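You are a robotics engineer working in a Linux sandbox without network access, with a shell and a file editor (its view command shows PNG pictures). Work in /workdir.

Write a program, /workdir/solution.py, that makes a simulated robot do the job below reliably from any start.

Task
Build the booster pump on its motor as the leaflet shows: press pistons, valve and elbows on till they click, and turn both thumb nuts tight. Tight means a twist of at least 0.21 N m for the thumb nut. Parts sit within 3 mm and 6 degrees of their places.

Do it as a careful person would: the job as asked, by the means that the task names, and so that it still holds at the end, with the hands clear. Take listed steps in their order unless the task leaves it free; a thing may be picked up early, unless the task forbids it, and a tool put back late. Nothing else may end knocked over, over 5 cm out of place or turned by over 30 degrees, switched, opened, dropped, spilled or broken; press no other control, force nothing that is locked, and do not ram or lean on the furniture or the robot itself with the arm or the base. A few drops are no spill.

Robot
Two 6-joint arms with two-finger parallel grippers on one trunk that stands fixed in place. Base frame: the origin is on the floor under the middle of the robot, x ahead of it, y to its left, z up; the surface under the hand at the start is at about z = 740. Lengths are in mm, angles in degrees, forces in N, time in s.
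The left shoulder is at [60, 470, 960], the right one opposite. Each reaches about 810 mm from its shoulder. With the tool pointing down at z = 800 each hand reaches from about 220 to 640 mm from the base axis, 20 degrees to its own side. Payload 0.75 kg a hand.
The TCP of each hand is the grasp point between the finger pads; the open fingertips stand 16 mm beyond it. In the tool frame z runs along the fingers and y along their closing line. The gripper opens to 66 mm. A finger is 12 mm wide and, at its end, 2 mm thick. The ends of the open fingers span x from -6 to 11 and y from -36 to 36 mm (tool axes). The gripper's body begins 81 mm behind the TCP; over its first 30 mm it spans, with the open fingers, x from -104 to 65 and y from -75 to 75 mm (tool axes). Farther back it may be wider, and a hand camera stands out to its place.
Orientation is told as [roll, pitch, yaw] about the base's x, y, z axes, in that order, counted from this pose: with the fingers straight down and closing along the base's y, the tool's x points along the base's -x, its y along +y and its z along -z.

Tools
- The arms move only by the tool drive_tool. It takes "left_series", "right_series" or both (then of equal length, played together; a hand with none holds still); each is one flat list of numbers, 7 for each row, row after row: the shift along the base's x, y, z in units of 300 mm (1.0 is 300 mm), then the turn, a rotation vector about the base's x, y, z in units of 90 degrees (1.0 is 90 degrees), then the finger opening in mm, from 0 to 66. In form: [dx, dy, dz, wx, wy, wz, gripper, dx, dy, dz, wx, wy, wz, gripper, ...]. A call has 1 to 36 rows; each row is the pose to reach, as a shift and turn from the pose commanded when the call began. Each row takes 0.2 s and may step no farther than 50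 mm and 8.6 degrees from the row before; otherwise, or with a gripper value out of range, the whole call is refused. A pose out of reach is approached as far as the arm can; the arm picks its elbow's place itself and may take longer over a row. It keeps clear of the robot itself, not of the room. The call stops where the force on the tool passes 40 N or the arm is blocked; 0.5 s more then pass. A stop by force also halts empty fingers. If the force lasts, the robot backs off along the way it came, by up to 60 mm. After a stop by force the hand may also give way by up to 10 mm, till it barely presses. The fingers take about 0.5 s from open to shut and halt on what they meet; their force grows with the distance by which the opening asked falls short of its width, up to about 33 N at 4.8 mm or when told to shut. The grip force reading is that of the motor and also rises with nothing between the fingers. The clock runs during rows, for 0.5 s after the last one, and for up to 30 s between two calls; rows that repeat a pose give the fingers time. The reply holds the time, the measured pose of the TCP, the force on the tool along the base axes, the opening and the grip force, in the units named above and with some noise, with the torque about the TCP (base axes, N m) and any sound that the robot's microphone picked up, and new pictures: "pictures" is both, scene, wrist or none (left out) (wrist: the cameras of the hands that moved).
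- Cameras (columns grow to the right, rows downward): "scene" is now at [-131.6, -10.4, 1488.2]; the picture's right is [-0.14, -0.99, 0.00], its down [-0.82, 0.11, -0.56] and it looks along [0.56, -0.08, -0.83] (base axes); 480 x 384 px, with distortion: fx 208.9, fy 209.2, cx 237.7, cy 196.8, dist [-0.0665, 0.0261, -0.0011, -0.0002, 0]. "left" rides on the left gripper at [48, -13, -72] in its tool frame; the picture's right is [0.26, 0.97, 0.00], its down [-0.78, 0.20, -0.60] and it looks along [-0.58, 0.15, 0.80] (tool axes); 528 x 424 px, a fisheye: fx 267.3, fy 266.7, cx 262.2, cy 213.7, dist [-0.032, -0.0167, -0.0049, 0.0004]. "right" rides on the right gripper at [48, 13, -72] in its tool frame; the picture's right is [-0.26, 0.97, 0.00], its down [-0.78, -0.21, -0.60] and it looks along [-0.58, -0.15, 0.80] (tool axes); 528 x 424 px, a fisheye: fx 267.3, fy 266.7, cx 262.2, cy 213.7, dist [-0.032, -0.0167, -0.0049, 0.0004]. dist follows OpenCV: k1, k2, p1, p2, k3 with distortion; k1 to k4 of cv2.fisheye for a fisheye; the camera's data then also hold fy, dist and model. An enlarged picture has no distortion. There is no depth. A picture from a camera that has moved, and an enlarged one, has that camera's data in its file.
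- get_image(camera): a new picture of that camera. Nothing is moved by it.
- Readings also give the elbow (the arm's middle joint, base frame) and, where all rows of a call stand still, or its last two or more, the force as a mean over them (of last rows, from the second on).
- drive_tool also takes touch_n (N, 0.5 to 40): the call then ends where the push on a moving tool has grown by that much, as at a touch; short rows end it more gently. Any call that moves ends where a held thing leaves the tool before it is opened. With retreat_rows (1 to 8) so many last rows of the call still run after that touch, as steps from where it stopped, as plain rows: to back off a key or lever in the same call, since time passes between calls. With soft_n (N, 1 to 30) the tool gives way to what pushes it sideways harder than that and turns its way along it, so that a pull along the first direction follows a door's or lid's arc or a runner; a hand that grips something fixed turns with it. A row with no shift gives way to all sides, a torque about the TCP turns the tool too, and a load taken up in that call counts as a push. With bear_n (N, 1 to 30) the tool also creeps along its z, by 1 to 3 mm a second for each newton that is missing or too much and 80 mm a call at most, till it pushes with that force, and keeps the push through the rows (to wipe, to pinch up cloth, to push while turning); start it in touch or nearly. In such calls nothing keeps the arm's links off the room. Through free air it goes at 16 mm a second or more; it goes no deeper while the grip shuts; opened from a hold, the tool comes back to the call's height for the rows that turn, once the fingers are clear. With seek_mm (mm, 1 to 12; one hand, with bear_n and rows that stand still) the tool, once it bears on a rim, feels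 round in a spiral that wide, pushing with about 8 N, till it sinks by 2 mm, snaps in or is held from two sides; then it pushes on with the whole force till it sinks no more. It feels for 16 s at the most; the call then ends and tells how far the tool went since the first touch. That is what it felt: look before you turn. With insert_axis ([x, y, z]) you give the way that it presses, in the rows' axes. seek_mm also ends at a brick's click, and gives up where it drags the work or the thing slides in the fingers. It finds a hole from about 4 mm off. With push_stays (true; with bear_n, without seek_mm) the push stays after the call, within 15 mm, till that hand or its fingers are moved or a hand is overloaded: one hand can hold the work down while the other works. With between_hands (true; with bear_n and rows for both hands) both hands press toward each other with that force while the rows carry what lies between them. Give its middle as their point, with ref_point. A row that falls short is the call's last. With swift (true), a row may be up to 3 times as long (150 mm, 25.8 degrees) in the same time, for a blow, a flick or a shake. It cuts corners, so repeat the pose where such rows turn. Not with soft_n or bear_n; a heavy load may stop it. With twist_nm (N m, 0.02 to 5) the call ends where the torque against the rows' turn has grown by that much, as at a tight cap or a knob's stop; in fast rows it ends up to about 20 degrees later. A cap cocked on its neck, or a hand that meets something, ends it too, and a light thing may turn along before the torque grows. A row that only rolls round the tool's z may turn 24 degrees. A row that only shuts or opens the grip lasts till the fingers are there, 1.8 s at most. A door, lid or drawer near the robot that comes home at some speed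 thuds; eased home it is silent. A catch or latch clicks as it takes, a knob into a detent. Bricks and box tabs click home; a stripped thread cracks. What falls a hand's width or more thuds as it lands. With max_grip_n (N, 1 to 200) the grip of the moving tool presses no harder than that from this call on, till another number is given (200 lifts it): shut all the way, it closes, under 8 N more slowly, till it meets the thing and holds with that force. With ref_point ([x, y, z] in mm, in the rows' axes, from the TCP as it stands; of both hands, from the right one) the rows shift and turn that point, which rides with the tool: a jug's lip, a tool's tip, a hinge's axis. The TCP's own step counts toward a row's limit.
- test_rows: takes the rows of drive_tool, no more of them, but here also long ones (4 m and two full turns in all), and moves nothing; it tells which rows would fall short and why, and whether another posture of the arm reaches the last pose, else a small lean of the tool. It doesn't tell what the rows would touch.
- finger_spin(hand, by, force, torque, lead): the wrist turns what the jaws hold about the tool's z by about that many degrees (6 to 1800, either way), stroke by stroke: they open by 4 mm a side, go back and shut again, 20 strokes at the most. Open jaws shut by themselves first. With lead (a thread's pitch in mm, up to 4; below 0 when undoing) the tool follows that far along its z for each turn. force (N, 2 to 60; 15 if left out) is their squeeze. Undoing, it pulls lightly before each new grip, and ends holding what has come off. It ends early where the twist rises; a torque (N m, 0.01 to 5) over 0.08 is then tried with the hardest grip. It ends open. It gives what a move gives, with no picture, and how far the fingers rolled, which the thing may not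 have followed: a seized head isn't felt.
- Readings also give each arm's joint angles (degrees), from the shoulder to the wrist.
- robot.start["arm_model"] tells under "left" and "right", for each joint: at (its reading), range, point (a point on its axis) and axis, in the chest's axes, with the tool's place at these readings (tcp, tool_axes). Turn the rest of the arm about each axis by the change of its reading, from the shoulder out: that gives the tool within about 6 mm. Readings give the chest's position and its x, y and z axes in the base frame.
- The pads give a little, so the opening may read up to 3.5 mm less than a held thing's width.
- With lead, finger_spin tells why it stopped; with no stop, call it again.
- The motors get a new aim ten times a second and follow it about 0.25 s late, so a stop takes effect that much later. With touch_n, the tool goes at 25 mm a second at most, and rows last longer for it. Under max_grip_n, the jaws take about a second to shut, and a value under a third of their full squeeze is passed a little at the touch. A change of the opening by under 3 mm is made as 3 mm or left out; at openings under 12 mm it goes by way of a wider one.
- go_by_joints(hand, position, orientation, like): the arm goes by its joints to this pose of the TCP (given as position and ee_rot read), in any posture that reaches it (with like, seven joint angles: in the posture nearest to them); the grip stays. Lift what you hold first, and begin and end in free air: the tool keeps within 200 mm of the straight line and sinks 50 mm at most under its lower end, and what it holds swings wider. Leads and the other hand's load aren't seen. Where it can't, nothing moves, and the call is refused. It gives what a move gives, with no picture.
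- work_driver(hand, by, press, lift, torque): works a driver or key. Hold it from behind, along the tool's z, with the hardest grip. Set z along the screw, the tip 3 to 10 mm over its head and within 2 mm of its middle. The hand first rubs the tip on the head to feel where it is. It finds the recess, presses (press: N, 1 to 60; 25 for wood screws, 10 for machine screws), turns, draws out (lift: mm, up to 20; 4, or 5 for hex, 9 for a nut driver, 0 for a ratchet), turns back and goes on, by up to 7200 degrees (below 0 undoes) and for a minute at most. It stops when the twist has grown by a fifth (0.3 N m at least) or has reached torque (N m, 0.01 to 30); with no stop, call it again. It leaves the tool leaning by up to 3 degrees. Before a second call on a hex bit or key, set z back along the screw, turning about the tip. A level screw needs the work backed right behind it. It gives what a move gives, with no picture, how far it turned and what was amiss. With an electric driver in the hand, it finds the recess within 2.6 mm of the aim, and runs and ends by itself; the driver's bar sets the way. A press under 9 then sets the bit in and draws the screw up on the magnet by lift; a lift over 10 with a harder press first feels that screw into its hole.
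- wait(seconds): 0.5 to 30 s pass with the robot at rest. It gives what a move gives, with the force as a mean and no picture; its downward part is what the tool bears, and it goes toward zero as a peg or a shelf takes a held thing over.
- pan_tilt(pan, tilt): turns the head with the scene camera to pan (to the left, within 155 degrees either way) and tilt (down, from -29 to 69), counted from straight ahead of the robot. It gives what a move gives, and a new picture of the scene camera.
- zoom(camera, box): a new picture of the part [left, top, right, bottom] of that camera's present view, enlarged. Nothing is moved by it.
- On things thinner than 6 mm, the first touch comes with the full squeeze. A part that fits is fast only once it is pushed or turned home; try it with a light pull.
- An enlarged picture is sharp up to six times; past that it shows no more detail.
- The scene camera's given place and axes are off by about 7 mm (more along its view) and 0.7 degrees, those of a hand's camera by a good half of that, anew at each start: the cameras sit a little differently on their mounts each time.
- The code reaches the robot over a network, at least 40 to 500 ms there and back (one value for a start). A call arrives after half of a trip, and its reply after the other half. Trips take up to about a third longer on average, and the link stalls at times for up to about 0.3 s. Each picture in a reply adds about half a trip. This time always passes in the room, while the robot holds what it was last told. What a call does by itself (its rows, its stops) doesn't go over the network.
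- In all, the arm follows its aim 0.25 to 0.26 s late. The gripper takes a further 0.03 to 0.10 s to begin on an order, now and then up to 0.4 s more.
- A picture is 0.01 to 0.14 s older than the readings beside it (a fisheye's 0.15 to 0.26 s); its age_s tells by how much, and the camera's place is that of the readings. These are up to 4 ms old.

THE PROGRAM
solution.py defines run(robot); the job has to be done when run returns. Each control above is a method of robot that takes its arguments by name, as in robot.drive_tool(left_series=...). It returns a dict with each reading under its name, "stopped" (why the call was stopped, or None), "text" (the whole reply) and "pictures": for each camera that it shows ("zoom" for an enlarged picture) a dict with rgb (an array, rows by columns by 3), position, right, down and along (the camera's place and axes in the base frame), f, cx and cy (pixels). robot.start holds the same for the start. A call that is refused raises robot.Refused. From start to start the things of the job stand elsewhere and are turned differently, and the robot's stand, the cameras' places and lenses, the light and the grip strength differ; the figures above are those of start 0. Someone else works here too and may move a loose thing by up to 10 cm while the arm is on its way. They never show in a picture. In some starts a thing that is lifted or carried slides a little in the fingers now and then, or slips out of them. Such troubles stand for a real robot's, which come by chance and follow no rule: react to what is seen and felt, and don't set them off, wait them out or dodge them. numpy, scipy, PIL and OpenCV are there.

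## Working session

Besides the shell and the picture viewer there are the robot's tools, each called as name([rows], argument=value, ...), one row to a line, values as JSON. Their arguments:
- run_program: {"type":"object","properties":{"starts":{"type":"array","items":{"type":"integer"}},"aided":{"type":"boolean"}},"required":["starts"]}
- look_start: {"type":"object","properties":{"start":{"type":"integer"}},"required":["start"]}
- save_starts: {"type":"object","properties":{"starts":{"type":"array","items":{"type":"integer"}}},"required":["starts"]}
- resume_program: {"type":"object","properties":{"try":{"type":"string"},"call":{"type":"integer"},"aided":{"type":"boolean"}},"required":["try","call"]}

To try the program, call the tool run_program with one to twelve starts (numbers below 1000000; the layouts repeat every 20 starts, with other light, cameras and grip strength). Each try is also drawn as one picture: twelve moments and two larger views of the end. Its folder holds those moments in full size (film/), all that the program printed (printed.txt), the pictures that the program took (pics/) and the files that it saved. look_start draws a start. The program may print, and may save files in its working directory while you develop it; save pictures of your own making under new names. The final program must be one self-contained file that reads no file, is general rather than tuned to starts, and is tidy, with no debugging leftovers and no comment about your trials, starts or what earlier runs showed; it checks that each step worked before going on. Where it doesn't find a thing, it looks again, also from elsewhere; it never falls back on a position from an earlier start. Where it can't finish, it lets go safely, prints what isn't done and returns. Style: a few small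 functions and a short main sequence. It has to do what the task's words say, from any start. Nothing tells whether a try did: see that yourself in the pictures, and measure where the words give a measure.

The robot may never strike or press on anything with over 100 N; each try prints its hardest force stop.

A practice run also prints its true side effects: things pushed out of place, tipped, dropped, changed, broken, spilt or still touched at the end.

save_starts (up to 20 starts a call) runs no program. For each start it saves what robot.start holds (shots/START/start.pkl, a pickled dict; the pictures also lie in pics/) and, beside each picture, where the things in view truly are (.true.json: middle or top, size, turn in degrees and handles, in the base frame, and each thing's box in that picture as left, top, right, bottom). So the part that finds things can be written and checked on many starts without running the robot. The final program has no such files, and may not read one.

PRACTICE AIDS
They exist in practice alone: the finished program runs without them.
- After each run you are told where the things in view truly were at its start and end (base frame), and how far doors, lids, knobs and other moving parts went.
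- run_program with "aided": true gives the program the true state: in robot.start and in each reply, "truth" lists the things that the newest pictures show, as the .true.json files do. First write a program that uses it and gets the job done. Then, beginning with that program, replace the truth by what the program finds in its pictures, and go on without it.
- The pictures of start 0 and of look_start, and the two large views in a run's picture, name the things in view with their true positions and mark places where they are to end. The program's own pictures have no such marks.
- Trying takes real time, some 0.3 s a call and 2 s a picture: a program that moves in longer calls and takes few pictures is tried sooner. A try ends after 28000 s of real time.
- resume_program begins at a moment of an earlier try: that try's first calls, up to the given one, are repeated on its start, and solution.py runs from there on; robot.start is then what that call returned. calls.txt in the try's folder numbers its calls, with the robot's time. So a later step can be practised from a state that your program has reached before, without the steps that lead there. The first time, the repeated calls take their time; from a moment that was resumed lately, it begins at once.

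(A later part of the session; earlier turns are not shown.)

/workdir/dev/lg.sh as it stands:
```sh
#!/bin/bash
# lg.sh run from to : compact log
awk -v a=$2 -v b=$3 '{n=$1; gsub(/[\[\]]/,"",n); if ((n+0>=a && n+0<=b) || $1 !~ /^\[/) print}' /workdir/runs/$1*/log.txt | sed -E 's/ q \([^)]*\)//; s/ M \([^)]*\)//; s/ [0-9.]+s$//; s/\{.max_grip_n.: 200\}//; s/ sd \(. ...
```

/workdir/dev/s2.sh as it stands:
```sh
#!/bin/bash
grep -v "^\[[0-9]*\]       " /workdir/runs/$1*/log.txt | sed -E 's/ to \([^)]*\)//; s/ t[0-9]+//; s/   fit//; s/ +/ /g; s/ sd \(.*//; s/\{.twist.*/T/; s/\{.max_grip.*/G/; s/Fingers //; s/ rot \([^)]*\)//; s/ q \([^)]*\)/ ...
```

run_program(starts=[20,26,29,32])

```text
start 20: the program ran to its end; ended at 1654 s after 1044 calls; force stops 0; side effects: none; picture: runs/037_start20/film.png
truly, at the start (base frame, mm): pump motor middle [400.0, 9.0, 832.0], turned -31.0 degrees; cam bearing middle [345.0, -252.0, 750.0], turned 2.0 degrees; wobble plate middle [484.0, -286.0, 752.0], turned 2.0 degrees; drive housing middle [312.0, 335.0, 754.0], turned 1.0 degrees; diaphragm middle [314.0, 231.0, 756.0], turned 1.0 degrees; valve plate middle [438.0, 337.0, 754.0], turned 1.0 degrees; head gasket middle [440.0, 233.0, 753.0], turned 1.0 degrees; pump head middle [452.0, -213.0, 762.0], turned 2.0 degrees; piston middle [293.0, -202.0, 749.0], turned -88.0 degrees; piston middle [295.0, -254.0, 749.0], turned -88.0 degrees; piston middle [297.0, -306.0, 749.0], turned -88.0 degrees; piston middle [299.0, -358.0, 749.0], turned -88.0 degrees; outlet valve middle [343.0, -200.0, 750.0], turned -88.0 degrees; thumb nut middle [347.0, -304.0, 751.0], turned 92.0 degrees; pump elbow middle [409.0, -293.0, 761.0], turned -88.0 degrees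; thumb nut middle [349.0, -356.0, 751.0], turned 92.0 degrees
truly, at the end (base frame, mm): pump motor middle [400.0, 9.0, 832.0], turned -32.0 degrees; cam bearing middle [400.0, 9.0, 858.0], turned 148.0 degrees; wobble plate middle [401.0, 9.0, 864.0], turned -32.0 degrees; drive housing middle [400.0, 9.0, 862.0], turned 148.0 degrees; diaphragm middle [400.0, 10.0, 876.0], turned -32.0 degrees; valve plate middle [401.0, 9.0, 885.0], turned -32.0 degrees; head gasket middle [400.0, 9.0, 892.0], turned -32.0 degrees; pump head middle [400.0, 9.0, 911.0], turned -31.0 degrees; piston middle [404.0, -5.0, 880.0], turned -90.0 degrees; piston middle [385.0, 6.0, 880.0], turned -120.0 degrees; piston middle [397.0, 25.0, 880.0], turned 75.0 degrees; piston middle [415.0, 13.0, 880.0], turned 0.0 degrees; outlet valve middle [401.0, 9.0, 896.0], turned -107.0 degrees; thumb nut middle [365.0, 31.0, 918.0], turned 19.0 degrees; pump elbow middle [288.0, -558.0, 750.0], turned -61.0 degrees; thumb nut middle [436.0, -13.0, 918.0], turned 33.0 degrees
Trouble: the elbow sticks on its way down.
Trouble: the right arm was stopped.
Trouble: the right arm was stopped.
Trouble: the right arm was stopped.
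Trouble: the right arm was stopped.
Trouble: the elbow is not on the pump.
Trouble: the left arm was stopped.
Trouble: the elbow is not on the pump.
FAILED at step 14 elbow

start 26: the program ran to its end; ended at 1570 s after 965 calls; force stops 0; side effects: none; picture: runs/037_start26/film.png
truly, at the start (base frame, mm): pump motor middle [512.0, -41.0, 832.0], turned -44.0 degrees; cam bearing middle [493.0, -260.0, 750.0], turned 1.0 degrees; wobble plate middle [632.0, -296.0, 752.0], turned 1.0 degrees; drive housing middle [479.0, 332.0, 754.0], turned 2.0 degrees; diaphragm middle [483.0, 228.0, 756.0], turned 2.0 degrees; valve plate middle [605.0, 337.0, 754.0], turned 2.0 degrees; head gasket middle [609.0, 233.0, 753.0], turned 2.0 degrees; pump head middle [601.0, -223.0, 762.0], turned 1.0 degrees; piston middle [443.0, -209.0, 749.0], turned -89.0 degrees; piston middle [443.0, -261.0, 749.0], turned -89.0 degrees; piston middle [444.0, -313.0, 749.0], turned -89.0 degrees; piston middle [445.0, -365.0, 749.0], turned -89.0 degrees; outlet valve middle [493.0, -208.0, 750.0], turned -89.0 degrees; thumb nut middle [494.0, -312.0, 751.0], turned 91.0 degrees; pump elbow middle [557.0, -302.0, 761.0], turned -89.0 degrees; thumb nut middle [495.0, -364.0, 751.0], turned 91.0 degrees
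truly, at the end (base frame, mm): pump motor middle [512.0, -40.0, 832.0], turned -44.0 degrees; cam bearing middle [512.0, -40.0, 858.0], turned 138.0 degrees; drive housing middle [512.0, -40.0, 862.0], turned 136.0 degrees; diaphragm middle [512.0, -40.0, 876.0], turned -44.0 degrees; valve plate middle [512.0, -41.0, 885.0], turned -44.0 degrees; head gasket middle [512.0, -41.0, 892.0], turned -44.0 degrees; pump head middle [512.0, -41.0, 911.0], turned 136.0 degrees; piston middle [527.0, -40.0, 880.0], turned 166.0 degrees; piston middle [512.0, -25.0, 880.0], turned -117.0 degrees; piston middle [512.0, -56.0, 880.0], turned -13.0 degrees; piston middle [496.0, -40.0, 880.0], turned -88.0 degrees; outlet valve middle [512.0, -41.0, 896.0], turned -58.0 degrees; thumb nut middle [494.0, -312.0, 751.0], turned 91.0 degrees; pump elbow middle [557.0, -302.0, 761.0], turned -89.0 degrees; thumb nut middle [482.0, -11.0, 918.0], turned 43.0 degrees; pump elbow middle [588.0, -360.0, 761.0], turned -89.0 degrees
Trouble: the head gasket sticks on its way down.
Trouble: the pump head slipped out of the fingers.
Trouble: drive_tool was refused: row 6 steps farther than a row can; nothing moved.
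Trouble: drive_tool was refused: row 6 steps farther than a row can; nothing moved.
Trouble: drive_tool was refused: row 6 steps farther than a row can; nothing moved.
Trouble: drive_tool was refused: row 7 steps farther than a row can; nothing moved.
FAILED at step 12 thumb nut

start 29: the program ran to its end; ended at 1491 s after 1106 calls; force stops 0; side effects: none; picture: runs/037_start29/film.png
truly, at the start (base frame, mm): pump motor middle [430.0, -26.0, 832.0], turned -134.0 degrees; cam bearing middle [355.0, -259.0, 750.0], turned -3.0 degrees; wobble plate middle [490.0, -306.0, 752.0], turned -3.0 degrees; drive housing middle [310.0, 321.0, 754.0], turned 6.0 degrees; diaphragm middle [322.0, 218.0, 756.0], turned 6.0 degrees; valve plate middle [435.0, 335.0, 754.0], turned 6.0 degrees; head gasket middle [447.0, 232.0, 753.0], turned 6.0 degrees; pump head middle [465.0, -230.0, 762.0], turned -3.0 degrees; piston middle [308.0, -204.0, 749.0], turned -93.0 degrees; piston middle [305.0, -256.0, 749.0], turned -93.0 degrees; piston middle [302.0, -308.0, 749.0], turned -93.0 degrees; piston middle [299.0, -360.0, 749.0], turned -93.0 degrees; outlet valve middle [358.0, -207.0, 750.0], turned -93.0 degrees; thumb nut middle [352.0, -311.0, 751.0], turned 87.0 degrees; pump elbow middle [415.0, -306.0, 761.0], turned -93.0 degrees; thumb nut middle [349.0, -363.0, 751.0], turned 87.0 degrees
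truly, at the end (base frame, mm): pump motor middle [430.0, -26.0, 832.0], turned -134.0 degrees; cam bearing middle [431.0, -26.0, 858.0], turned -1.0 degrees; wobble plate middle [431.0, -25.0, 864.0], turned 46.0 degrees; drive housing middle [431.0, -26.0, 862.0], turned 46.0 degrees; diaphragm middle [431.0, -26.0, 876.0], turned 46.0 degrees; valve plate middle [430.0, -26.0, 885.0], turned 46.0 degrees; head gasket middle [430.0, -26.0, 892.0], turned -134.0 degrees; pump head middle [431.0, -25.0, 911.0], turned 46.0 degrees; piston middle [446.0, -25.0, 880.0], turned -63.0 degrees; piston middle [415.0, -26.0, 880.0], turned -48.0 degrees; piston middle [431.0, -41.0, 880.0], turned -17.0 degrees; piston middle [430.0, -10.0, 880.0], turned 28.0 degrees; outlet valve middle [430.0, -26.0, 896.0], turned -52.0 degrees; thumb nut middle [401.0, -56.0, 918.0], turned 56.0 degrees; pump elbow middle [437.0, -44.0, 934.0], turned -134.0 degrees; thumb nut middle [460.0, 4.0, 918.0], turned 103.0 degrees
Trouble: the thumb nut is not where it was.
Trouble: the elbow is not where it was.

start 32: the program ran to its end; ended at 468 s after 311 calls; force stops 0; side effects: none; picture: runs/037_start32/film.png
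truly, at the start (base frame, mm): pump motor middle [519.0, -68.0, 832.0], turned 20.0 degrees; cam bearing middle [467.0, -259.0, 750.0], turned -2.0 degrees; wobble plate middle [603.0, -303.0, 752.0], turned -2.0 degrees; drive housing middle [434.0, 341.0, 754.0], turned -2.0 degrees; diaphragm middle [430.0, 237.0, 756.0], turned -2.0 degrees; valve plate middle [560.0, 336.0, 754.0], turned -2.0 degrees; head gasket middle [556.0, 232.0, 753.0], turned -2.0 degrees; pump head middle [577.0, -228.0, 762.0], turned -2.0 degrees; piston middle [419.0, -205.0, 749.0], turned -92.0 degrees; piston middle [417.0, -257.0, 749.0], turned -92.0 degrees; piston middle [415.0, -309.0, 749.0], turned -92.0 degrees; piston middle [413.0, -361.0, 749.0], turned -92.0 degrees; outlet valve middle [469.0, -207.0, 750.0], turned -92.0 degrees; thumb nut middle [465.0, -311.0, 751.0], turned 88.0 degrees; pump elbow middle [528.0, -305.0, 761.0], turned -92.0 degrees; thumb nut middle [463.0, -363.0, 751.0], turned 88.0 degrees
truly, at the end (base frame, mm): pump motor middle [519.0, -68.0, 832.0], turned 20.0 degrees; cam bearing middle [519.0, -67.0, 858.0], turned 33.0 degrees; wobble plate middle [520.0, -68.0, 864.0], turned 20.0 degrees; drive housing middle [519.0, -67.0, 862.0], turned -161.0 degrees; diaphragm middle [451.0, 70.0, 744.0], turned -148.0 degrees; valve plate middle [559.0, 337.0, 754.0], turned -2.0 degrees; head gasket middle [554.0, 233.0, 753.0], turned -2.0 degrees; pump head middle [577.0, -228.0, 762.0], turned -2.0 degrees; piston middle [419.0, -205.0, 749.0], turned -92.0 degrees; piston middle [417.0, -257.0, 749.0], turned -92.0 degrees; piston middle [415.0, -309.0, 749.0], turned -92.0 degrees; piston middle [413.0, -361.0, 749.0], turned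 -92.0 degrees; outlet valve middle [469.0, -207.0, 750.0], turned -92.0 degrees; thumb nut middle [465.0, -311.0, 751.0], turned 88.0 degrees; pump elbow middle [528.0, -305.0, 761.0], turned -92.0 degrees; thumb nut middle [463.0, -363.0, 751.0], turned 88.0 degrees
Trouble: the diaphragm is not between the fingers.
Trouble: the diaphragm is not between the fingers.
Trouble: the diaphragm is not where it was.
Trouble: the diaphragm is not between the fingers.
FAILED at step 3 diaphragm
```

```bash
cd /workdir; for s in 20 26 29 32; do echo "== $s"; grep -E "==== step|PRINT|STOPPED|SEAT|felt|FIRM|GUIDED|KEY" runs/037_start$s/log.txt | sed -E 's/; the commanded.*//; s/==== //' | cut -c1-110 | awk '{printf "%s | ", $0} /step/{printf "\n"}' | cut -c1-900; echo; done
```

```text
== 20
[30] step 0 cam bearing t85 | 
[58] GUIDED True cam bearing (0.3 -0.1 -2.7 0.5 -0.1 0.1) | [65] felt True | [67] SEAT cam bearing (0.2 -0.0 0.6 0.1 -0.1 3.1) | [67] step 1 wobble plate t134 | 
[97] GUIDED True wobble plate (-0.3 0.2 -6.3 -0.5 0.3 0.0) | [101] felt True | [103] SEAT wobble plate (0.2 0.8 0.1 0.2 -0.1 -0.1) | [103] step 2 drive housing t178 | 
[136] GUIDED True drive housing (-1.0 0.1 -6.1 -0.6 -0.6 0.1) | [148] felt True | [150] SEAT drive housing (-0.5 0.1 0.4 -0.1 0.0 -0.8) | [150] step 3 diaphragm t244 | 
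[182] GUIDED True diaphragm (0.3 -0.3 -6.7 0.3 -0.4 -0.1) | [191] felt True | [193] SEAT diaphragm (-0.8 0.3 0.0 -0.0 -0.1 -0.1) | [193] step 4 piston t295 | 
[224] GUIDED True piston (0.1 -0.7 -3.7 -1.0 0.2 0.1) | [230] KEY heard snap | [233] felt True | [235] SEAT piston (-0.2 -0.2 0.9 0.2 0.0 0.7) | [235] step 5 piston t349 | 
[262] GUIDED True piston (0.9 0.6 -3.7 0.8 -0.0 0.3) | [268] KEY heard snap | [271] felt True | [273] SEAT piston (-0.1 0.4 0.8 0.1 -0.0 1.1) | [273] step 6 piston t402 | 
[310] GUIDED False piston (0.3 0.3 0.4 0.3 0.3 -0.1) | [329] GUIDED True piston (0.2 -0.0 -3.3 -0.5 0.0 -0.1) | [336] KEY heard snap | [339] felt True | [341] SEAT piston (0.4 -0.1 0.9 0.0 -0.2 0.3) | [341] step 7 piston t478 | 
[367] GUIDED True piston (-0.3 0.8 -3.6 0.8 0.5 -0.0) | [372] KEY heard snap | [375] felt True | [377] SEAT piston (0.3 0.3 0.9 0.1 -0.1 -1.8) | [377] step 8 valve plate t523 | 
[411] GUIDED True valve plate (-0.9 -0.1 -4.9 0.6 1.0 0.0) | [423] felt True | [425] SEAT valve plate (0.4 0.4 0.7 -0.1 0.2 -0.0) | [425] step 9 outlet valve t581 | 
[451] GUIDED True outlet valve (-0.7 -0.3 -4.6 -1.4 0.0 0.1) | [456] KEY heard snap | [459] felt True | [461] SEAT outlet valve (0.0 -0.0 0.3 0.0 -0.1 -0.7) | [461] step 10 head gasket t628 | 
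[494] GUIDED True head gasket (-0.5 0.6 -8.5 2.1 0.1 -0.1) | [500] felt True | [502] SEAT head gasket (0.1 -0.1 1.1 0.0 -0.1 -0.7) | [502] step 11 pump head t678 | 
[531] GUIDED True pump head (0.4 0.1 -5.5 -1.1 0.4 -0.1) | [541] felt True | [543] SEAT pump head (0.3 0.2 1.1 -0.1 0.3 0.0) | [543] step 12 thumb nut t729 | 
[569] GUIDED True thumb nut (-0.4 -0.3 -2.7 -0.8 0.3 0.1) | [574] felt True | [576] SEAT thumb nut (-0.3 0.4 1.1 0.1 0.0 -0.5) | [713] FIRM True 0.44 idle 0.03 | [715] step 13 thumb nut t1042 | 
[742] GUIDED True thumb nut (0.2 0.4 -3.7 -0.6 0.0 0.3) | [748] felt True | [750] SEAT thumb nut (0.1 0.1 0.7 0.0 0.0 0.3) | [868] FIRM True 0.43 idle 0.06 | [870] step 14 elbow t1374 | 
[903] GUIDED True elbow (0.0 1.1 -3.6 -0.2 -0.3 0.3) | [913] PRINT Trouble: the elbow sticks on its way down. | [919] KEY right hand out of reach, approached as far as the arm can row 1 (row 1: the arm would meet the robot | [919] PRINT Trouble: the right arm was stopped. | [926] KEY right hand out of reach, approached as far as the arm can row 1 (row 1: the arm would meet the robot | [926] PRINT Trouble: the right arm was stopped. | [933] KEY right hand out of reach, approached as far as the arm can row 1 (row 1: the arm would meet the robot | [933] PRINT Trouble: the right arm was stopped. | [940] KEY right hand out of reach, approached as far as the arm can row 1 (row 1: the arm would meet the robot | [940] PRINT Trouble: the right arm was stopped. | [947] SEAT elbow None | [949] SEAT elbow None | [949] PRINT Trouble: the elbow is not on the pump. | [963] KEY heard thud | [1029] KEY l

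== 26
[30] step 0 cam bearing t88 | 
[59] GUIDED True cam bearing (0.0 -0.3 -3.4 0.3 0.1 0.1) | [70] felt True | [72] SEAT cam bearing (0.3 0.3 0.6 0.2 -0.1 0.9) | [72] step 1 wobble plate t141 | 
[102] GUIDED False wobble plate (0.2 0.8 -0.6 -0.4 -0.3 0.2) | [117] GUIDED True wobble plate (1.4 -0.7 -4.2 -0.6 0.2 -0.5) | [121] felt True | [123] SEAT wobble plate (0.3 0.7 -0.1 -0.2 0.2 -0.3) | [123] step 2 drive housing t202 | 
[160] GUIDED True drive housing (-0.3 -0.7 -9.1 -0.5 -0.9 -0.2) | [172] felt True | [174] SEAT drive housing (0.5 -0.0 0.5 -0.1 0.1 0.0) | [174] step 3 diaphragm t274 | 
[205] GUIDED True diaphragm (-0.9 -0.5 -5.6 -0.6 0.3 0.3) | [214] felt True | [216] SEAT diaphragm (-0.8 0.2 -0.0 -0.4 -0.1 -0.2) | [216] step 4 piston t327 | 
[242] GUIDED True piston (0.1 -0.3 -3.2 0.0 -0.1 -0.0) | [249] KEY heard snap | [252] felt True | [254] SEAT piston (-0.1 -0.1 0.9 0.3 0.2 0.4) | [254] step 5 piston t377 | 
[280] GUIDED True piston (-1.0 -1.1 -3.9 -0.4 0.2 0.1) | [284] KEY heard snap | [287] felt True | [289] SEAT piston (-0.2 0.1 0.9 0.3 0.0 0.4) | [289] step 6 piston t422 | 
[319] GUIDED True piston (-0.6 0.5 -3.2 0.1 0.6 -0.2) | [327] KEY heard snap | [330] felt True | [332] SEAT piston (0.3 -0.4 0.7 0.3 0.0 0.6) | [332] step 7 piston t477 | 
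[362] GUIDED True piston (0.7 0.1 -2.6 -0.1 -0.7 0.2) | [371] KEY heard snap | [374] felt True | [376] SEAT piston (0.5 0.6 0.5 0.3 -0.0 2.2) | [376] step 8 valve plate t544 | 
[412] GUIDED True valve plate (0.5 -0.1 -5.5 -0.3 0.8 -0.0) | [423] felt True | [425] SEAT valve plate (0.6 -0.1 0.9 -0.2 0.2 0.1) | [425] step 9 outlet valve t605 | 
[455] GUIDED True outlet valve (-1.1 -0.4 -4.7 -1.3 0.8 -0.0) | [462] KEY heard snap | [465] felt True | [467] SEAT outlet valve (0.0 -0.1 0.3 0.0 -0.1 0.6) | [467] step 10 head gasket t665 | 
[499] GUIDED True head gasket (1.3 0.3 -5.6 1.0 -0.0 1.0) | [506] PRINT Trouble: the head gasket sticks on its way down. | [560] GUIDED True head gasket (0.7 -0.0 -7.6 1.2 1.3 0.0) | [572] felt True | [574] SEAT head gasket (0.7 0.0 1.2 -0.0 0.1 0.3) | [574] step 11 pump head t815 | 
[592] STOPPED stopped in row 4 (right hand): the held thing left the tool | [592] PRINT Trouble: the pump head slipped out of the fingers. | [672] GUIDED True pump head (-0.5 -0.6 -8.0 -0.1 -0.8 -0.1) | [683] felt True | [685] SEAT pump head (-0.0 0.5 1.3 -0.1 0.3 -0.1) | [685] step 12 thumb nut t988 | 
[719] GUIDED True thumb nut (0.3 -0.4 -3.0 -0.3 0.1 0.1) | [726] felt True | [728] SEAT thumb nut (0.1 -0.0 0.7 0.1 0.2 -0.1) | [892] STOPPED stopped in row 7 (right hand): the held thing left the tool | [893] PRINT Trouble: drive_tool was refused: row 6 steps farther than a row can; nothing moved. | 
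[908] STOPPED stopped in row 8 (right hand): the held thing left the tool | [915] STOPPED stopped in row 7 (right hand): the held thing left the tool | [916] PRINT Trouble: drive_tool was refused: row 6 steps farther than a row can; nothing moved. | 
[930] STOPPED stopped in row 7 (right hand): the held thing left the tool | [931] PRINT Trouble: drive_tool was refused: row 6 steps farther than a row can; nothing moved. | 
[944] STOPPED stopped in row 9 (right hand): the held thing left the tool | [956] STOPPED stopped in row 7 (right hand): the held thing left the tool | [957] PRINT Trouble: drive_tool was refused: row 7 steps farther than a row can; nothing moved. | 
[961] PRINT FAILED at step 12 thumb nut | 

== 29
[28] step 0 cam bearing t78 | 
[57] GUIDED True cam bearing (-0.4 -0.4 -2.9 -0.4 0.5 -0.1) | [62] felt True | [64] SEAT cam bearing (0.2 -0.3 0.8 -0.4 0.2 -0.8) | [64] step 1 wobble plate t112 | 
[93] GUIDED True wobble plate (0.5 0.2 -6.3 0.3 -0.2 -0.2) | [97] felt True | [99] SEAT wobble plate (0.8 -0.1 0.3 0.0 0.3 0.3) | [99] step 2 drive housing t149 | 
[132] GUIDED True drive housing (0.5 0.5 -8.0 0.1 -0.9 -0.0) | [149] felt True | [151] SEAT drive housing (0.3 -0.2 0.5 0.4 -0.1 0.6) | [151] step 3 diaphragm t206 | 
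[183] GUIDED True diaphragm (0.4 -0.6 -7.3 -0.1 -0.5 -0.0) | [193] felt True | [195] SEAT diaphragm (-0.4 0.3 0.0 -0.1 0.0 0.0) | [195] step 4 piston t250 | 
[230] GUIDED True piston (-0.9 0.8 -4.7 0.4 0.4 -0.1) | [236] KEY heard snap | [239] felt True | [241] SEAT piston (0.3 -0.4 0.8 -0.0 -0.0 1.8) | [241] step 5 piston t300 | 
[280] GUIDED True piston (0.1 0.4 -2.9 0.0 0.1 0.3) | [290] KEY heard snap | [293] felt True | [295] SEAT piston (-0.0 0.1 0.9 0.3 -0.0 -2.3) | [295] step 6 piston t353 | 
[331] GUIDED True piston (-0.6 0.5 -3.3 -0.1 0.3 0.1) | [335] KEY heard snap | [338] felt True | [340] SEAT piston (-0.1 -0.1 1.0 -0.1 -0.2 0.1) | [340] step 7 piston t399 | 
[371] GUIDED True piston (0.2 0.8 -4.0 0.3 0.2 0.0) | [377] KEY heard snap | [380] felt True | [382] SEAT piston (0.6 0.2 0.8 -0.0 -0.2 -1.2) | [382] step 8 valve plate t444 | 
[418] GUIDED True valve plate (-0.3 0.8 -8.7 0.5 -0.3 0.0) | [433] felt True | [435] SEAT valve plate (0.5 -0.6 0.9 0.1 -0.1 0.2) | [435] step 9 outlet valve t500 | 
[464] GUIDED True outlet valve (-0.5 -0.2 -2.9 0.0 -0.5 -0.0) | [470] KEY heard snap | [473] felt True | [475] SEAT outlet valve (-0.2 -0.1 0.5 -0.1 0.1 0.1) | [475] step 10 head gasket t549 | 
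[511] GUIDED True head gasket (0.1 -0.6 -6.5 -0.6 0.3 -0.2) | [520] felt True | [522] SEAT head gasket (-0.1 0.2 1.3 0.1 -0.0 0.3) | [522] step 11 pump head t600 | 
[563] GUIDED True pump head (-0.0 -0.0 -5.6 0.2 -0.9 -0.1) | [571] felt True | [573] SEAT pump head (0.5 -0.3 1.1 0.3 0.3 0.1) | [573] step 12 thumb nut t651 | 
[614] GUIDED True thumb nut (-0.6 0.1 -5.7 0.1 0.5 0.2) | [619] felt True | [621] SEAT thumb nut (0.1 -0.4 0.8 0.1 0.2 -0.3) | [773] FIRM True 0.4 idle 0.02 | [775] step 13 thumb nut t946 | 
[781] PRINT Trouble: the thumb nut is not where it was. | [830] GUIDED True thumb nut (-0.1 0.4 -7.4 0.4 0.7 -0.0) | [834] felt True | [836] SEAT thumb nut (0.2 -0.4 0.7 0.2 0.2 -1.3) | [951] STOPPED stopped in row 6 (right hand): the held thing left the tool | [1004] FIRM True 0.38 idle 0.055 | [1006] step 14 elbow t1363 | 
[1012] PRINT Trouble: the elbow is not where it was. | [1050] GUIDED True elbow (1.6 -0.2 -2.9 -0.1 -0.9 0.0) | [1056] KEY heard snap | [1059] felt True | [1061] SEAT elbow (-1.0 0.2 -0.8 -0.7 -1.7 -0.6) | [1061] step 15 elbow t1434 | 
[1089] GUIDED True elbow (1.7 0.3 -2.9 -0.0 -0.6 0.1) | [1097] KEY heard snap | [1100] felt True | [1102] SEAT elbow (-1.3 0.2 -0.4 -0.2 -1.6 -1.3) | 

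== 32
[30] step 0 cam bearing t80 | 
[61] GUIDED True cam bearing (-0.0 -0.0 -3.1 -0.3 0.3 -0.2) | [68] felt False | [70] SEAT cam bearing (0.4 0.1 0.7 -0.1 -0.2 -0.2) | [70] step 1 wobble plate t127 | 
[110] GUIDED True wobble plate (-0.0 -0.8 -2.9 -0.6 0.7 -0.1) | [120] felt True | [122] SEAT wobble plate (1.0 -0.3 0.4 0.1 -0.0 -0.1) | [122] step 2 drive housing t179 | 
[182] GUIDED True drive housing (0.5 -0.5 -5.8 -0.1 -0.9 -0.1) | [195] felt True | [197] SEAT drive housing (0.7 0.5 0.7 0.2 0.1 -0.4) | [197] step 3 diaphragm t284 | 
[244] PRINT Trouble: the diaphragm is not between the fingers. | [248] KEY heard thud | [265] PRINT Trouble: the diaphragm is not between the fingers. | [269] KEY heard thud | [275] PRINT Trouble: the diaphragm is not where it was. | [306] PRINT Trouble: the diaphragm is not between the fingers. | [310] KEY heard thud | [311] PRINT FAILED at step 3 diaphragm | 
```

View /workdir/runs/037_start29/film.png

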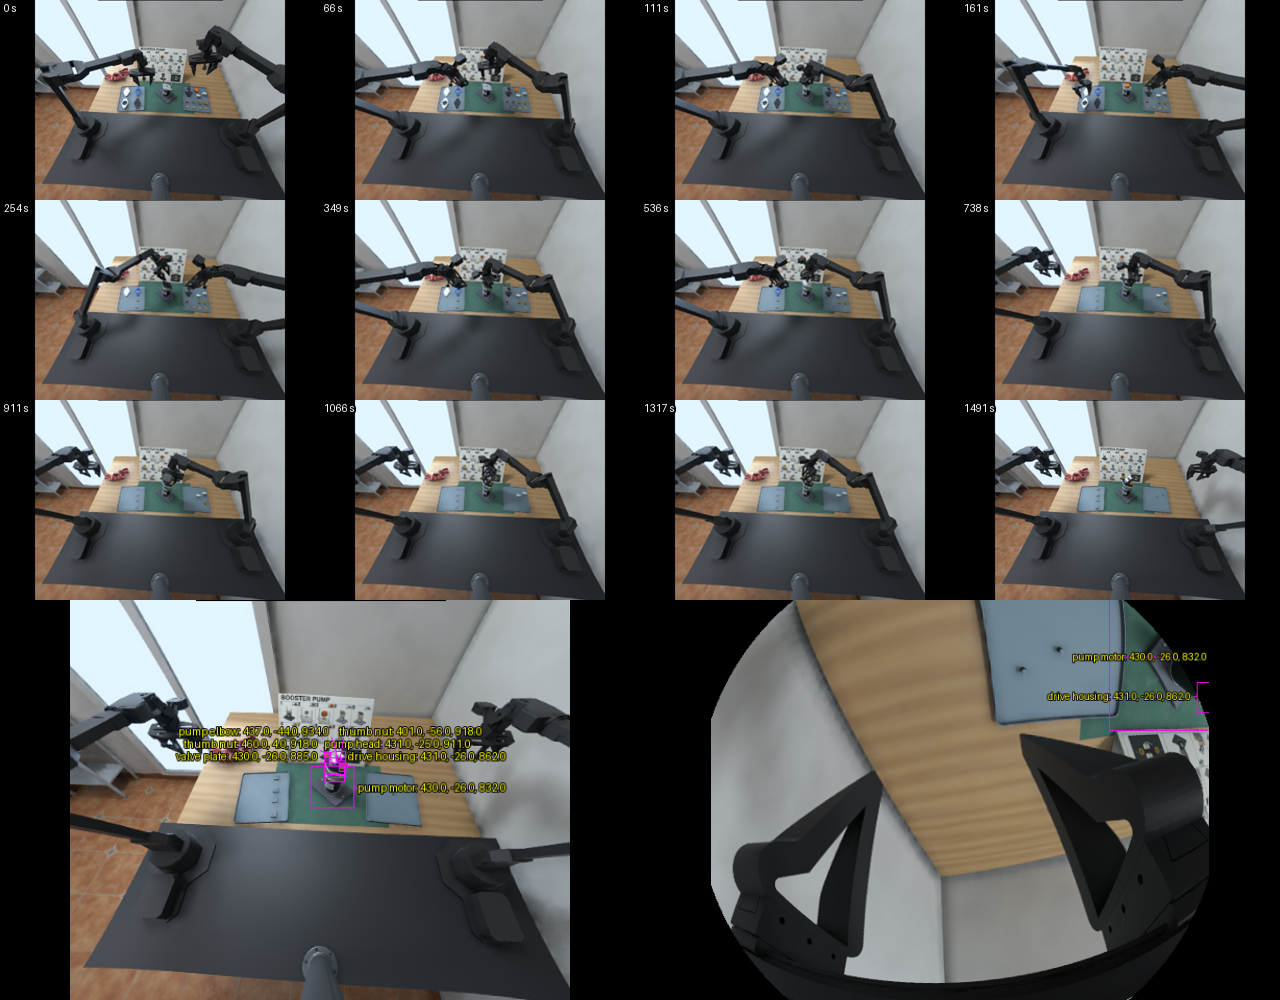

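```bash
cd /workdir && dev/lg.sh 037_start20 884 921 170 | sed -E 's/  fit //' | grep -v "^\[[0-9]*\]       " | cut -c1-165; grep "out of reach" runs/037_start20/log.txt | head -2
```

```text
[884] R t1400 elbow to (416.1 -284.7 802.0) err (0.6 0.5 0.9) rot (0.1 -0.0 0.2) F (0.3 -0.3 -1.2) M 0.08 g 18.4 
[885] R t1404 elbow to (394.8 0.9 955.6) err (3.3 1.4 1.6) rot (0.4 -0.3 0.4) F (-2.8 -6.6 -1.6) M 0.12 g 18.4 
[886] p886 left  motor         ok  sh 0.78 me 0.77 n 306 d (0.8 0.2 0.6 0.1 -0.1 -0.3)
[887] R t1406 elbow to (394.9 1.1 955.6) err (0.3 0.5 0.7) rot (0.3 -0.1 -0.0) F (0.2 -0.8 -0.5) M 0.06 g 18.4 
[888] R t1407 elbow to (394.9 1.1 944.6) err (-0.3 -1.6 -3.4) rot (-0.5 0.2 -0.1) F (2.3 4.8 0.8) M -0.1 g 18.4 
[889] R t1408 elbow to (394.9 1.1 944.6) err (0.7 1.6 1.8) rot (0.4 -0.2 -0.0) F (-0.8 -2.5 -0.8) M 0.09 g 18.4 
[889] -- measure
[891] p890 right elbow         ok  sh 0.66 me 0.65 n 132 d (0.8 -0.0 -0.6 -0.7 -0.7 -0.9)
[891] p890 right pump head     ok  sh 0.84 me 0.84 n 254 d (-0.1 0.3 -0.1 0.0 0.1 -0.0)
[891] p890 right motor         ok  sh 0.84 me 0.82 n 50 d (0.5 0.0 -0.3 0.1 0.1 -0.1)
[891] p891 left  elbow         BAD sh 0.26 me 0.23 n 99 d (-1.6 -0.2 1.2 0.1 -0.0 -0.1)
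[891] p891 left  pump head     ok  sh 0.78 me 0.77 n 280 d (-0.2 -0.5 -0.2 0.1 0.0 -0.0)
[891] p891 left  motor         BAD sh 0.42 me 0.42 n 26 d (0.0 0.0 0.1 0.0 -0.0 -0.0)
[892] R t1411 elbow to (395.0 1.0 936.6) err (-2.3 -1.0 -7.1) rot (-0.9 0.3 -0.1) F (3.9 8.5 1.9) M -0.08 g 18.4 
[893] R t1412 elbow to (395.0 1.0 936.6) err (0.5 0.2 -1.2) rot (-0.1 -0.4 0.1) F (1.7 6.1 0.3) M -0.04 g 18.4 
[893] -- measure
[895] p894 right elbow         ok  sh 0.58 me 0.58 n 132 d (0.2 -0.2 -0.1 -0.1 -0.1 -0.0)
[895] p894 right pump head     ok  sh 0.72 me 0.65 n 239 d (0.3 1.1 1.9 0.2 -0.0 -0.0)
[895] p894 right motor         ok  sh 0.76 me 0.74 n 33 d (0.3 0.2 -0.1 0.1 0.0 -0.0)
[895] p895 left  elbow         BAD sh 0.25 me 0.23 n 102 d (-1.1 -0.0 0.5 0.0 -0.0 -0.1)
[895] p895 left  pump head     ok  sh 0.79 me 0.79 n 279 d (0.2 -0.1 -0.1 0.0 0.0 0.0)
[895] p895 left  motor         BAD sh 0.38 me 0.38 n 26 d (0.0 0.0 0.0 0.0 -0.0 -0.0)
[895] -- enter
[896] R t1414 elbow to (395.1 1.1 932.2) err (-0.0 1.2 4.3) rot (0.4 -0.4 -0.0) F (-1.8 -3.7 -1.7) M 0.04 g 18.4 
[897] R t1415 elbow to (395.1 1.1 931.6) err (-0.6 -1.1 4.2) rot (-0.2 -0.0 0.1) F (-1.9 -4.0 -0.3) M 0.04 g 18.4 
[898] R t1416 elbow to (395.1 1.1 931.6) err (0.2 -0.8 0.2) rot (-0.5 0.1 0.1) F (-2.1 -3.5 -0.2) M -0.05 g 18.4 
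[899] R t1417 elbow to (395.1 1.1 931.5) err (0.5 0.4 0.2) rot (0.2 -0.1 -0.4) F (-1.4 -1.1 -0.4) M -0.07 g 18.4 
[900] R t1418 elbow to (395.1 1.1 929.2) err (-0.1 1.0 0.6) rot (0.0 0.3 0.1) F (-0.1 1.2 0.2) M -0.03 g 18.4 
[901] R t1419 elbow to (395.1 1.1 929.5) err (-1.2 -1.9 -2.4) rot (-0.7 0.6 -0.2) F (-2.9 -6.7 -1.4) M 0.04 g 18.4 
[902] R t1420 elbow to (395.1 1.1 924.6) err (0.5 1.6 2.6) rot (-0.1 0.2 0.3) F (0.4 2.2 0.8) M -0.09 g 18.4 
[903] R t1421 elbow to (395.1 1.1 924.8) err (0.5 0.9 1.2) rot (-0.3 -0.1 0.3) F (-0.2 0.5 3.9) M 0.08 g 18.4 
[903] GUIDED True elbow (0.0 1.1 -3.6 -0.2 -0.3 0.3)
[903] -- slide
[904] R t1422 elbow to (395.1 1.1 920.9) err (0.3 0.3 5.1) rot (0.3 -0.3 -0.1) F (1.2 5.6 7.2) M -0.07 g 18.4 
[904] -- press
[905] R t1423 tips (389.5 5.3 952.6) F (-1.7 -4.6 -1.1) M -0.1 g 18.4 
[906] R t1424 tips (389.7 6.6 952.7) F (-1.2 -1.2 7.8) M -0.04 g 18.4 
[907] R t1425 tips (389.7 6.8 952.6) F (-3.7 -6.0 15.3) M 0.08 g 18.4 
[908] R t1426 tips (389.6 6.7 952.6) F (0.2 1.7 17.4) M -0.05 g 18.4 
[909] R t1427 tips (389.6 6.7 952.7) F (-3.0 -2.5 19.4) M -0.04 g 18.4 
[910] R t1428 tips (389.7 7.0 952.4) F (-2.5 -0.5 27.3) M -0.22 g 18.4 
[911] R t1429 tips (389.6 7.7 952.1) F (-0.1 1.0 29.0) M -0.11 g 18.5 
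[912] R t1430 tips (389.7 8.0 952.1) F (-4.6 -8.8 26.0) M 0.01 g 18.5 
[913] R t1431 tips (389.6 8.4 951.8) F (-2.5 -4.2 -1.6) M 0.07 g 18.5 
[913] PRINT Trouble: the elbow sticks on its way down.
[913] -- stand_back
[914] R t1433 elbow to (395.2 6.3 955.7) err (0.6 0.1 -4.1) rot (0.2 -0.3 -0.2) F (-1.5 -4.0 -1.9) M 0.05 g 18.4 
[915] L t1437 Fingers to (380.0 470.0 990.0) err (-1.9 2.3 -0.7) rot (0.8 0.3 0.5) F (-2.8 0.0 -1.5) M 0.02 g 66.1 
[915] -- put_down
[916] p916 right elbow         ok  sh 0.54 me 0.53 n 133 d (-0.3 -0.5 0.7 -0.2 0.7 1.6)
[917] R t1440 elbow to (283.9 60.6 948.1) err (0.7 2.8 -0.9) rot (-0.2 0.3 -0.4) F (1.4 7.7 0.0) M -0.09 g 18.4 
[918] R t1444 elbow to (283.9 60.6 770.0) err (1.4 -0.4 9.8) rot (0.9 -0.1 -0.2) F (-1.0 1.7 1.0) M -0.09 g 18.4 
[919] KEY right hand out of reach, approached as far as the arm can row 1 (row 1: the arm would meet the robot's body; short by 4.0 mm and 0.0 degrees)
[919] R t1445 elbow to (283.9 60.6 758.0) err (-0.8 -0.5 5.4) rot (0.7 0.5 0.2) F (-0.7 -0.9 0.8) M -0.05 g 18.4 
[919] PRINT Trouble: the right arm was stopped.
[919] -- stand_back
[920] R t1446 elbow to (283.0 60.1 793.4) err (0.2 -2.0 -13.6) rot (-0.6 0.8 -0.3) F (0.3 0.8 -3.2) M 0.08 g 18.4 
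[920] -- put_down
[921] p921 right elbow         ok  sh 0.58 me 0.57 n 136 d (0.5 0.2 -0.5 -0.7 -0.7 0.3)
[919] KEY right hand out of reach, approached as far as the arm can row 1 (row 1: the arm would meet the robot's body; short by 4.0 mm and 0.0 degrees)
[926] KEY right hand out of reach, approached as far as the arm can row 1 (row 1: the arm would meet the robot's body; short by 4.0 mm and 0.0 degrees)
```

```bash
cd /workdir && dev/lg.sh 037_start29 1038 1102 170 | sed -E 's/  fit //' | grep -v "^\[[0-9]*\]       " | grep -v "motor" | cut -c1-135
```

```text
[1038] R t1417 elbow to (442.5 -46.9 945.0) err (-0.3 1.1 -3.6) rot (-0.2 0.1 0.2) F (6.1 7.5 1.3) M -0.02 g 18.3 
[1039] R t1418 elbow to (442.5 -46.9 945.0) err (-0.4 -0.8 -1.9) rot (-0.3 0.1 0.2) F (3.0 4.0 0.6) M 0.01 g 18.3 
[1039] -- measure
[1041] p1040 right elbow         ok  sh 0.59 me 0.57 n 176 d (-1.4 -0.7 1.0 0.3 -2.6 0.1)
[1041] p1040 right pump head     ok  sh 0.67 me 0.66 n 183 d (0.2 0.6 -0.3 0.0 -0.0 -0.2)
[1041] p1041 left  elbow         BAD sh 0.49 me 0.40 n 140 d (-1.1 -0.4 3.7 0.3 0.6 -0.0)
[1041] p1041 left  pump head     ok  sh 0.86 me 0.83 n 279 d (0.2 0.3 0.3 -0.1 0.0 -0.4)
[1042] R t1420 elbow to (442.5 -46.6 937.0) err (0.6 0.6 1.3) rot (0.2 -0.2 -0.1) F (5.8 6.0 1.0) M 0.01 g 18.3 
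[1042] -- measure
[1044] p1043 right elbow         ok  sh 0.60 me 0.60 n 175 d (-0.3 -0.2 0.2 -0.1 -0.2 -0.0)
[1044] p1043 right pump head     ok  sh 0.59 me 0.59 n 179 d (-0.2 0.0 -0.5 -0.0 0.0 -0.0)
[1044] p1044 left  elbow         BAD sh 0.35 me 0.28 n 142 d (-1.3 -0.8 2.1 0.1 0.1 -0.1)
[1044] p1044 left  pump head     ok  sh 0.85 me 0.83 n 279 d (-0.0 -0.1 -0.0 -0.0 -0.0 -0.2)
[1044] -- enter
[1045] R t1422 elbow to (442.4 -46.6 934.6) err (-0.2 -0.4 1.8) rot (0.0 0.2 -0.0) F (2.6 2.9 1.7) M 0.01 g 18.3 
[1046] R t1423 elbow to (442.4 -46.6 932.2) err (0.3 0.1 3.6) rot (0.1 0.1 0.0) F (2.5 1.9 1.9) M 0.01 g 18.3 
[1047] R t1423 elbow to (442.4 -46.6 932.1) err (-0.2 -0.3 2.5) rot (0.0 0.2 0.0) F (0.5 -0.1 0.3) M -0.03 g 18.3 
[1048] R t1424 elbow to (442.4 -46.6 932.0) err (-0.4 -0.5 2.2) rot (-0.1 0.2 0.0) F (0.7 0.1 1.5) M 0.01 g 18.3 
[1049] R t1425 elbow to (442.4 -46.6 931.7) err (0.2 0.5 1.3) rot (0.1 0.1 0.1) F (0.8 0.0 1.0) M 0.0 g 18.3 
[1050] R t1426 elbow to (442.4 -46.6 930.5) err (-1.2 -1.1 -3.3) rot (-0.6 0.7 0.0) F (-3.9 -4.2 -0.3) M -0.02 g 18.3 
[1050] GUIDED True elbow (1.6 -0.2 -2.9 -0.1 -0.9 0.0)
[1050] -- slide
[1051] R t1426 elbow to (442.4 -46.6 921.8) err (0.8 1.4 1.1) rot (0.0 -0.2 -0.0) F (4.2 4.1 0.9) M -0.01 g 18.3 
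[1052] R t1427 elbow to (442.4 -46.6 918.5) err (0.9 1.5 1.0) rot (0.0 -0.2 -0.0) F (4.2 3.7 1.3) M -0.03 g 18.3 
[1053] R t1428 elbow to (442.4 -46.6 915.5) err (1.4 2.0 0.4) rot (0.2 -0.5 0.2) F (2.1 3.0 6.8) M 0.01 g 18.3 
[1053] -- press
[1054] R t1429 tips (443.4 -44.3 938.0) F (-1.7 -0.7 2.4) M -0.02 g 18.3 
[1055] R t1430 tips (443.3 -44.1 937.4) F (0.4 -0.6 7.0) M 0.0 g 18.3 
[1056] KEY heard snap
[1056] R t1430 tips (443.4 -43.9 935.8) F (6.7 5.6 16.6) M 0.02 g 18.3 
[1057] R t1431 tips (443.3 -44.2 936.1) F (0.0 0.1 -1.5) M 0.04 g 18.3 
[1057] -- let_go
[1058] R t1432 tips (444.2 -45.0 936.3) F (-0.6 -1.2 0.3) M 0.01 g 23.0 
[1059] R t1434 Fingers to (444.2 -45.0 966.3) err (-0.1 -1.7 -2.7) rot (-0.6 0.2 -0.1) F (-4.9 -4.1 -1.1) M -0.01 g 23.0 
[1059] felt True
[1059] -- measure
[1061] p1060 right elbow         ok  sh 0.62 me 0.59 n 187 d (1.4 1.1 -2.8 -0.7 -1.8 -0.6)
[1061] p1060 right pump head     ok  sh 0.67 me 0.67 n 145 d (-0.2 0.0 -0.1 -0.0 0.0 -0.0)
[1061] p1061 left  elbow         BAD sh 0.42 me 0.40 n 189 d (-0.6 -1.1 1.2 0.1 -0.2 -0.2)
[1061] p1061 left  pump head     ok  sh 0.84 me 0.84 n 199 d (-0.3 0.1 0.0 -0.0 0.0 -0.1)
[1061] SEAT elbow (-1.0 0.2 -0.8 -0.7 -1.7 -0.6)
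[1061] ==== checkpoint 15 real
[1061] ==== step 15 elbow t1434
[1061] plan right elbow 2.1 lean 15 heading 180
[1061] -- pick
[1062] R t1440 Fingers to (434.9 -363.6 831.7) err (-5.5 1.3 2.7) rot (0.2 2.0 0.2) F (3.9 1.2 -1.7) M 0.03 g 28.1 
[1063] p1063 right elbow         BAD sh 0.51 me 0.50 n 200 d (1.0 -1.8 -1.3 0.1 0.0 -2.0)
[1064] p1064 right elbow         ok  sh 0.61 me 0.58 n 200 d (0.6 -0.9 -3.9 0.0 0.1 -1.7)
[1065] R t1442 Fingers to (435.4 -365.0 788.3) err (-0.0 -0.0 4.4) rot (0.1 -0.9 0.3) F (0.1 0.1 2.0) M 0.06 g 28.1 
[1066] p1066 right elbow         ok  sh 0.65 me 0.62 n 197 d (0.5 1.6 -2.2 -0.0 -0.0 0.0)
[1066] p1066 right Fingers       ok  sh 0.98 me 0.98 n 144 d (-0.0 -0.0 0.0 0.0 0.0 0.1)
[1067] R t1444 Fingers to (435.6 -364.3 781.3) err (-1.0 -1.1 2.4) rot (0.1 -0.5 0.0) F (0.3 -0.7 2.3) M 0.08 g 28.1 
[1068] R t1445 Fingers to (435.6 -364.3 763.2) err (-1.2 -1.7 -1.7) rot (-0.2 -0.1 -0.1) F (-2.9 -1.3 0.7) M -0.03 g 28.1 
[1069] R t1446 Fingers to (435.6 -364.3 762.2) err (-1.1 -0.4 -0.5) rot (0.1 -0.1 -0.2) F (-1.6 0.3 -1.5) M 0.02 g 28.1 
[1070] R t1446 Fingers to (435.6 -364.3 762.2) err (0.5 -0.0 0.3) rot (0.1 -0.3 -0.3) F (-1.8 0.3 -0.7) M -0.01 g 28.1 
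[1071] R t1448 tips (436.4 -363.9 762.7) F (0.6 -0.3 -0.6) M -0.02 g 18.3 
[1072] R t1449 elbow to (435.6 -365.0 785.9) err (-2.0 1.3 -4.3) rot (-0.0 0.7 0.1) F (-0.4 -1.1 -3.1) M -0.05 g 18.3 
[1073] p1073 right elbow         ok  sh 0.57 me 0.55 n 172 d (0.6 0.5 -2.3 -1.1 -2.5 -0.5)
[1073] -- thread_on
[1074] R t1451 elbow to (434.0 -363.6 802.0) err (1.0 -0.0 -1.2) rot (-0.1 -0.2 -0.3) F (-0.8 0.1 -2.5) M -0.04 g 18.3 
[1075] R t1456 elbow to (417.9 -23.0 969.6) err (4.4 8.2 1.2) rot (1.7 -1.0 1.0) F (-4.0 -5.1 -1.4) M 0.02 g 18.3 
[1077] R t1458 elbow to (418.0 -23.0 956.2) err (1.5 2.3 -2.0) rot (0.1 -0.1 0.0) F (4.1 4.7 1.0) M 0.01 g 18.3 
[1078] R t1459 elbow to (418.0 -23.0 945.2) err (-1.0 -0.9 -5.0) rot (-0.5 0.3 0.0) F (4.7 5.9 1.0) M 0.04 g 18.3 
[1079] R t1460 elbow to (418.0 -23.0 945.2) err (-0.3 -0.3 -1.9) rot (-0.2 -0.1 -0.1) F (0.7 1.2 -1.7) M -0.02 g 18.3 
[1079] -- measure
[1081] p1080 right elbow         ok  sh 0.66 me 0.66 n 171 d (0.3 -0.1 -0.5 0.3 -0.3 -0.4)
[1081] p1080 right pump head     ok  sh 0.80 me 0.80 n 127 d (-0.1 0.2 -0.3 0.0 -0.0 -0.1)
[1081] p1081 left  elbow         BAD sh 0.32 me 0.28 n 148 d (-1.5 -1.0 2.1 0.0 0.1 -0.1)
[1081] p1081 left  pump head     ok  sh 0.88 me 0.88 n 223 d (0.1 0.1 0.0 -0.0 -0.0 -0.1)
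[1082] R t1462 elbow to (417.9 -23.0 937.3) err (0.0 0.7 2.8) rot (0.1 -0.4 -0.1) F (4.2 5.9 0.9) M 0.0 g 18.3 
[1082] -- measure
[1084] p1083 right elbow         ok  sh 0.66 me 0.66 n 171 d (0.1 -0.0 -0.0 0.1 -0.0 0.1)
[1084] p1083 right pump head     ok  sh 0.76 me 0.74 n 117 d (-0.0 0.6 -0.2 0.0 -0.0 -0.0)
[1084] p1084 left  elbow         BAD sh 0.27 me 0.26 n 153 d (0.6 0.4 -0.6 -0.0 0.0 0.0)
[1084] p1084 left  pump head     ok  sh 0.90 me 0.90 n 219 d (-0.0 -0.2 0.0 -0.0 -0.0 -0.1)
[1084] -- enter
[1085] R t1464 elbow to (417.9 -22.9 936.0) err (-1.5 0.3 0.8) rot (0.3 0.1 0.1) F (1.3 2.6 1.5) M -0.02 g 18.3 
[1086] R t1465 elbow to (417.9 -22.9 932.6) err (0.2 0.0 4.0) rot (0.4 -0.2 0.1) F (0.7 0.9 1.1) M -0.02 g 18.3 
[1087] R t1466 elbow to (417.9 -22.9 932.3) err (0.9 -0.1 4.0) rot (0.4 -0.3 0.2) F (0.7 1.1 1.3) M 0.02 g 18.3 
[1088] R t1466 elbow to (417.9 -22.9 932.3) err (-0.7 0.2 1.9) rot (0.4 0.1 0.2) F (0.1 0.7 1.6) M 0.0 g 18.3 
[1089] R t1467 elbow to (417.9 -22.9 932.3) err (-1.0 -1.4 -4.9) rot (-0.4 0.4 0.1) F (-3.1 -3.1 -0.5) M 0.0 g 18.3 
[1089] GUIDED True elbow (1.7 0.3 -2.9 -0.0 -0.6 0.1)
[1089] -- slide
[1090] R t1468 elbow to (417.9 -22.9 922.0) err (1.3 0.7 3.6) rot (0.1 -0.2 -0.3) F (0.8 1.2 2.9) M 0.0 g 18.3 
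[1091] R t1469 elbow to (417.9 -22.9 917.5) err (1.4 1.1 4.0) rot (0.2 -0.5 -0.4) F (1.3 0.9 2.0) M -0.01 g 18.3 
[1092] R t1470 elbow to (417.9 -22.9 914.5) err (1.3 1.3 4.4) rot (0.2 -0.5 -0.3) F (1.6 1.1 1.9) M 0.0 g 18.3 
[1093] R t1471 elbow to (417.9 -22.9 911.5) err (1.3 1.6 4.7) rot (0.2 -0.5 -0.2) F (1.4 1.1 2.7) M -0.01 g 18.3 
[1093] -- press
[1094] R t1472 tips (418.7 -21.4 938.9) F (0.8 -0.4 9.7) M 0.02 g 18.3 
[1095] R t1472 tips (418.8 -21.4 938.7) F (2.7 2.3 13.5) M 0.01 g 18.3 
[1096] R t1473 tips (418.9 -21.3 938.6) F (0.7 1.7 12.4) M 0.03 g 18.3 
[1097] KEY heard snap
[1097] R t1474 tips (419.0 -21.1 937.7) F (4.3 4.9 13.5) M 0.04 g 18.3 
[1098] R t1475 tips (419.0 -21.3 938.0) F (-0.4 0.3 1.4) M -0.01 g 18.3 
[1098] -- let_go
[1099] R t1476 tips (418.4 -22.1 937.4) F (-1.7 -1.5 -0.3) M -0.01 g 23.0 
[1100] R t1477 Fingers to (418.4 -22.1 967.4) err (0.3 -1.7 -5.2) rot (-0.7 0.3 -0.5) F (-1.4 -2.4 -1.2) M 0.01 g 23.0 
[1100] felt True
[1100] -- measure
[1102] p1101 right elbow         ok  sh 0.62 me 0.59 n 188 d (1.4 1.3 -2.6 -0.2 -1.7 -1.4)
[1102] p1101 right pump head     ok  sh 0.73 me 0.72 n 84 d (-0.5 -0.1 -0.4 0.1 -0.0 -0.1)
[1102] p1102 left  elbow         BAD sh 0.50 me 0.48 n 194 d (-0.4 -1.0 0.7 0.0 -0.3 -0.2)
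[1102] p1102 left  pump head     ok  sh 0.92 me 0.92 n 114 d (0.2 0.0 0.0 -0.0 0.0 0.0)
[1102] SEAT elbow (-1.3 0.2 -0.4 -0.2 -1.6 -1.3)
[1102] ==== checkpoint 16 real
[1102] -- stand_back
[1102] -- let_go
```

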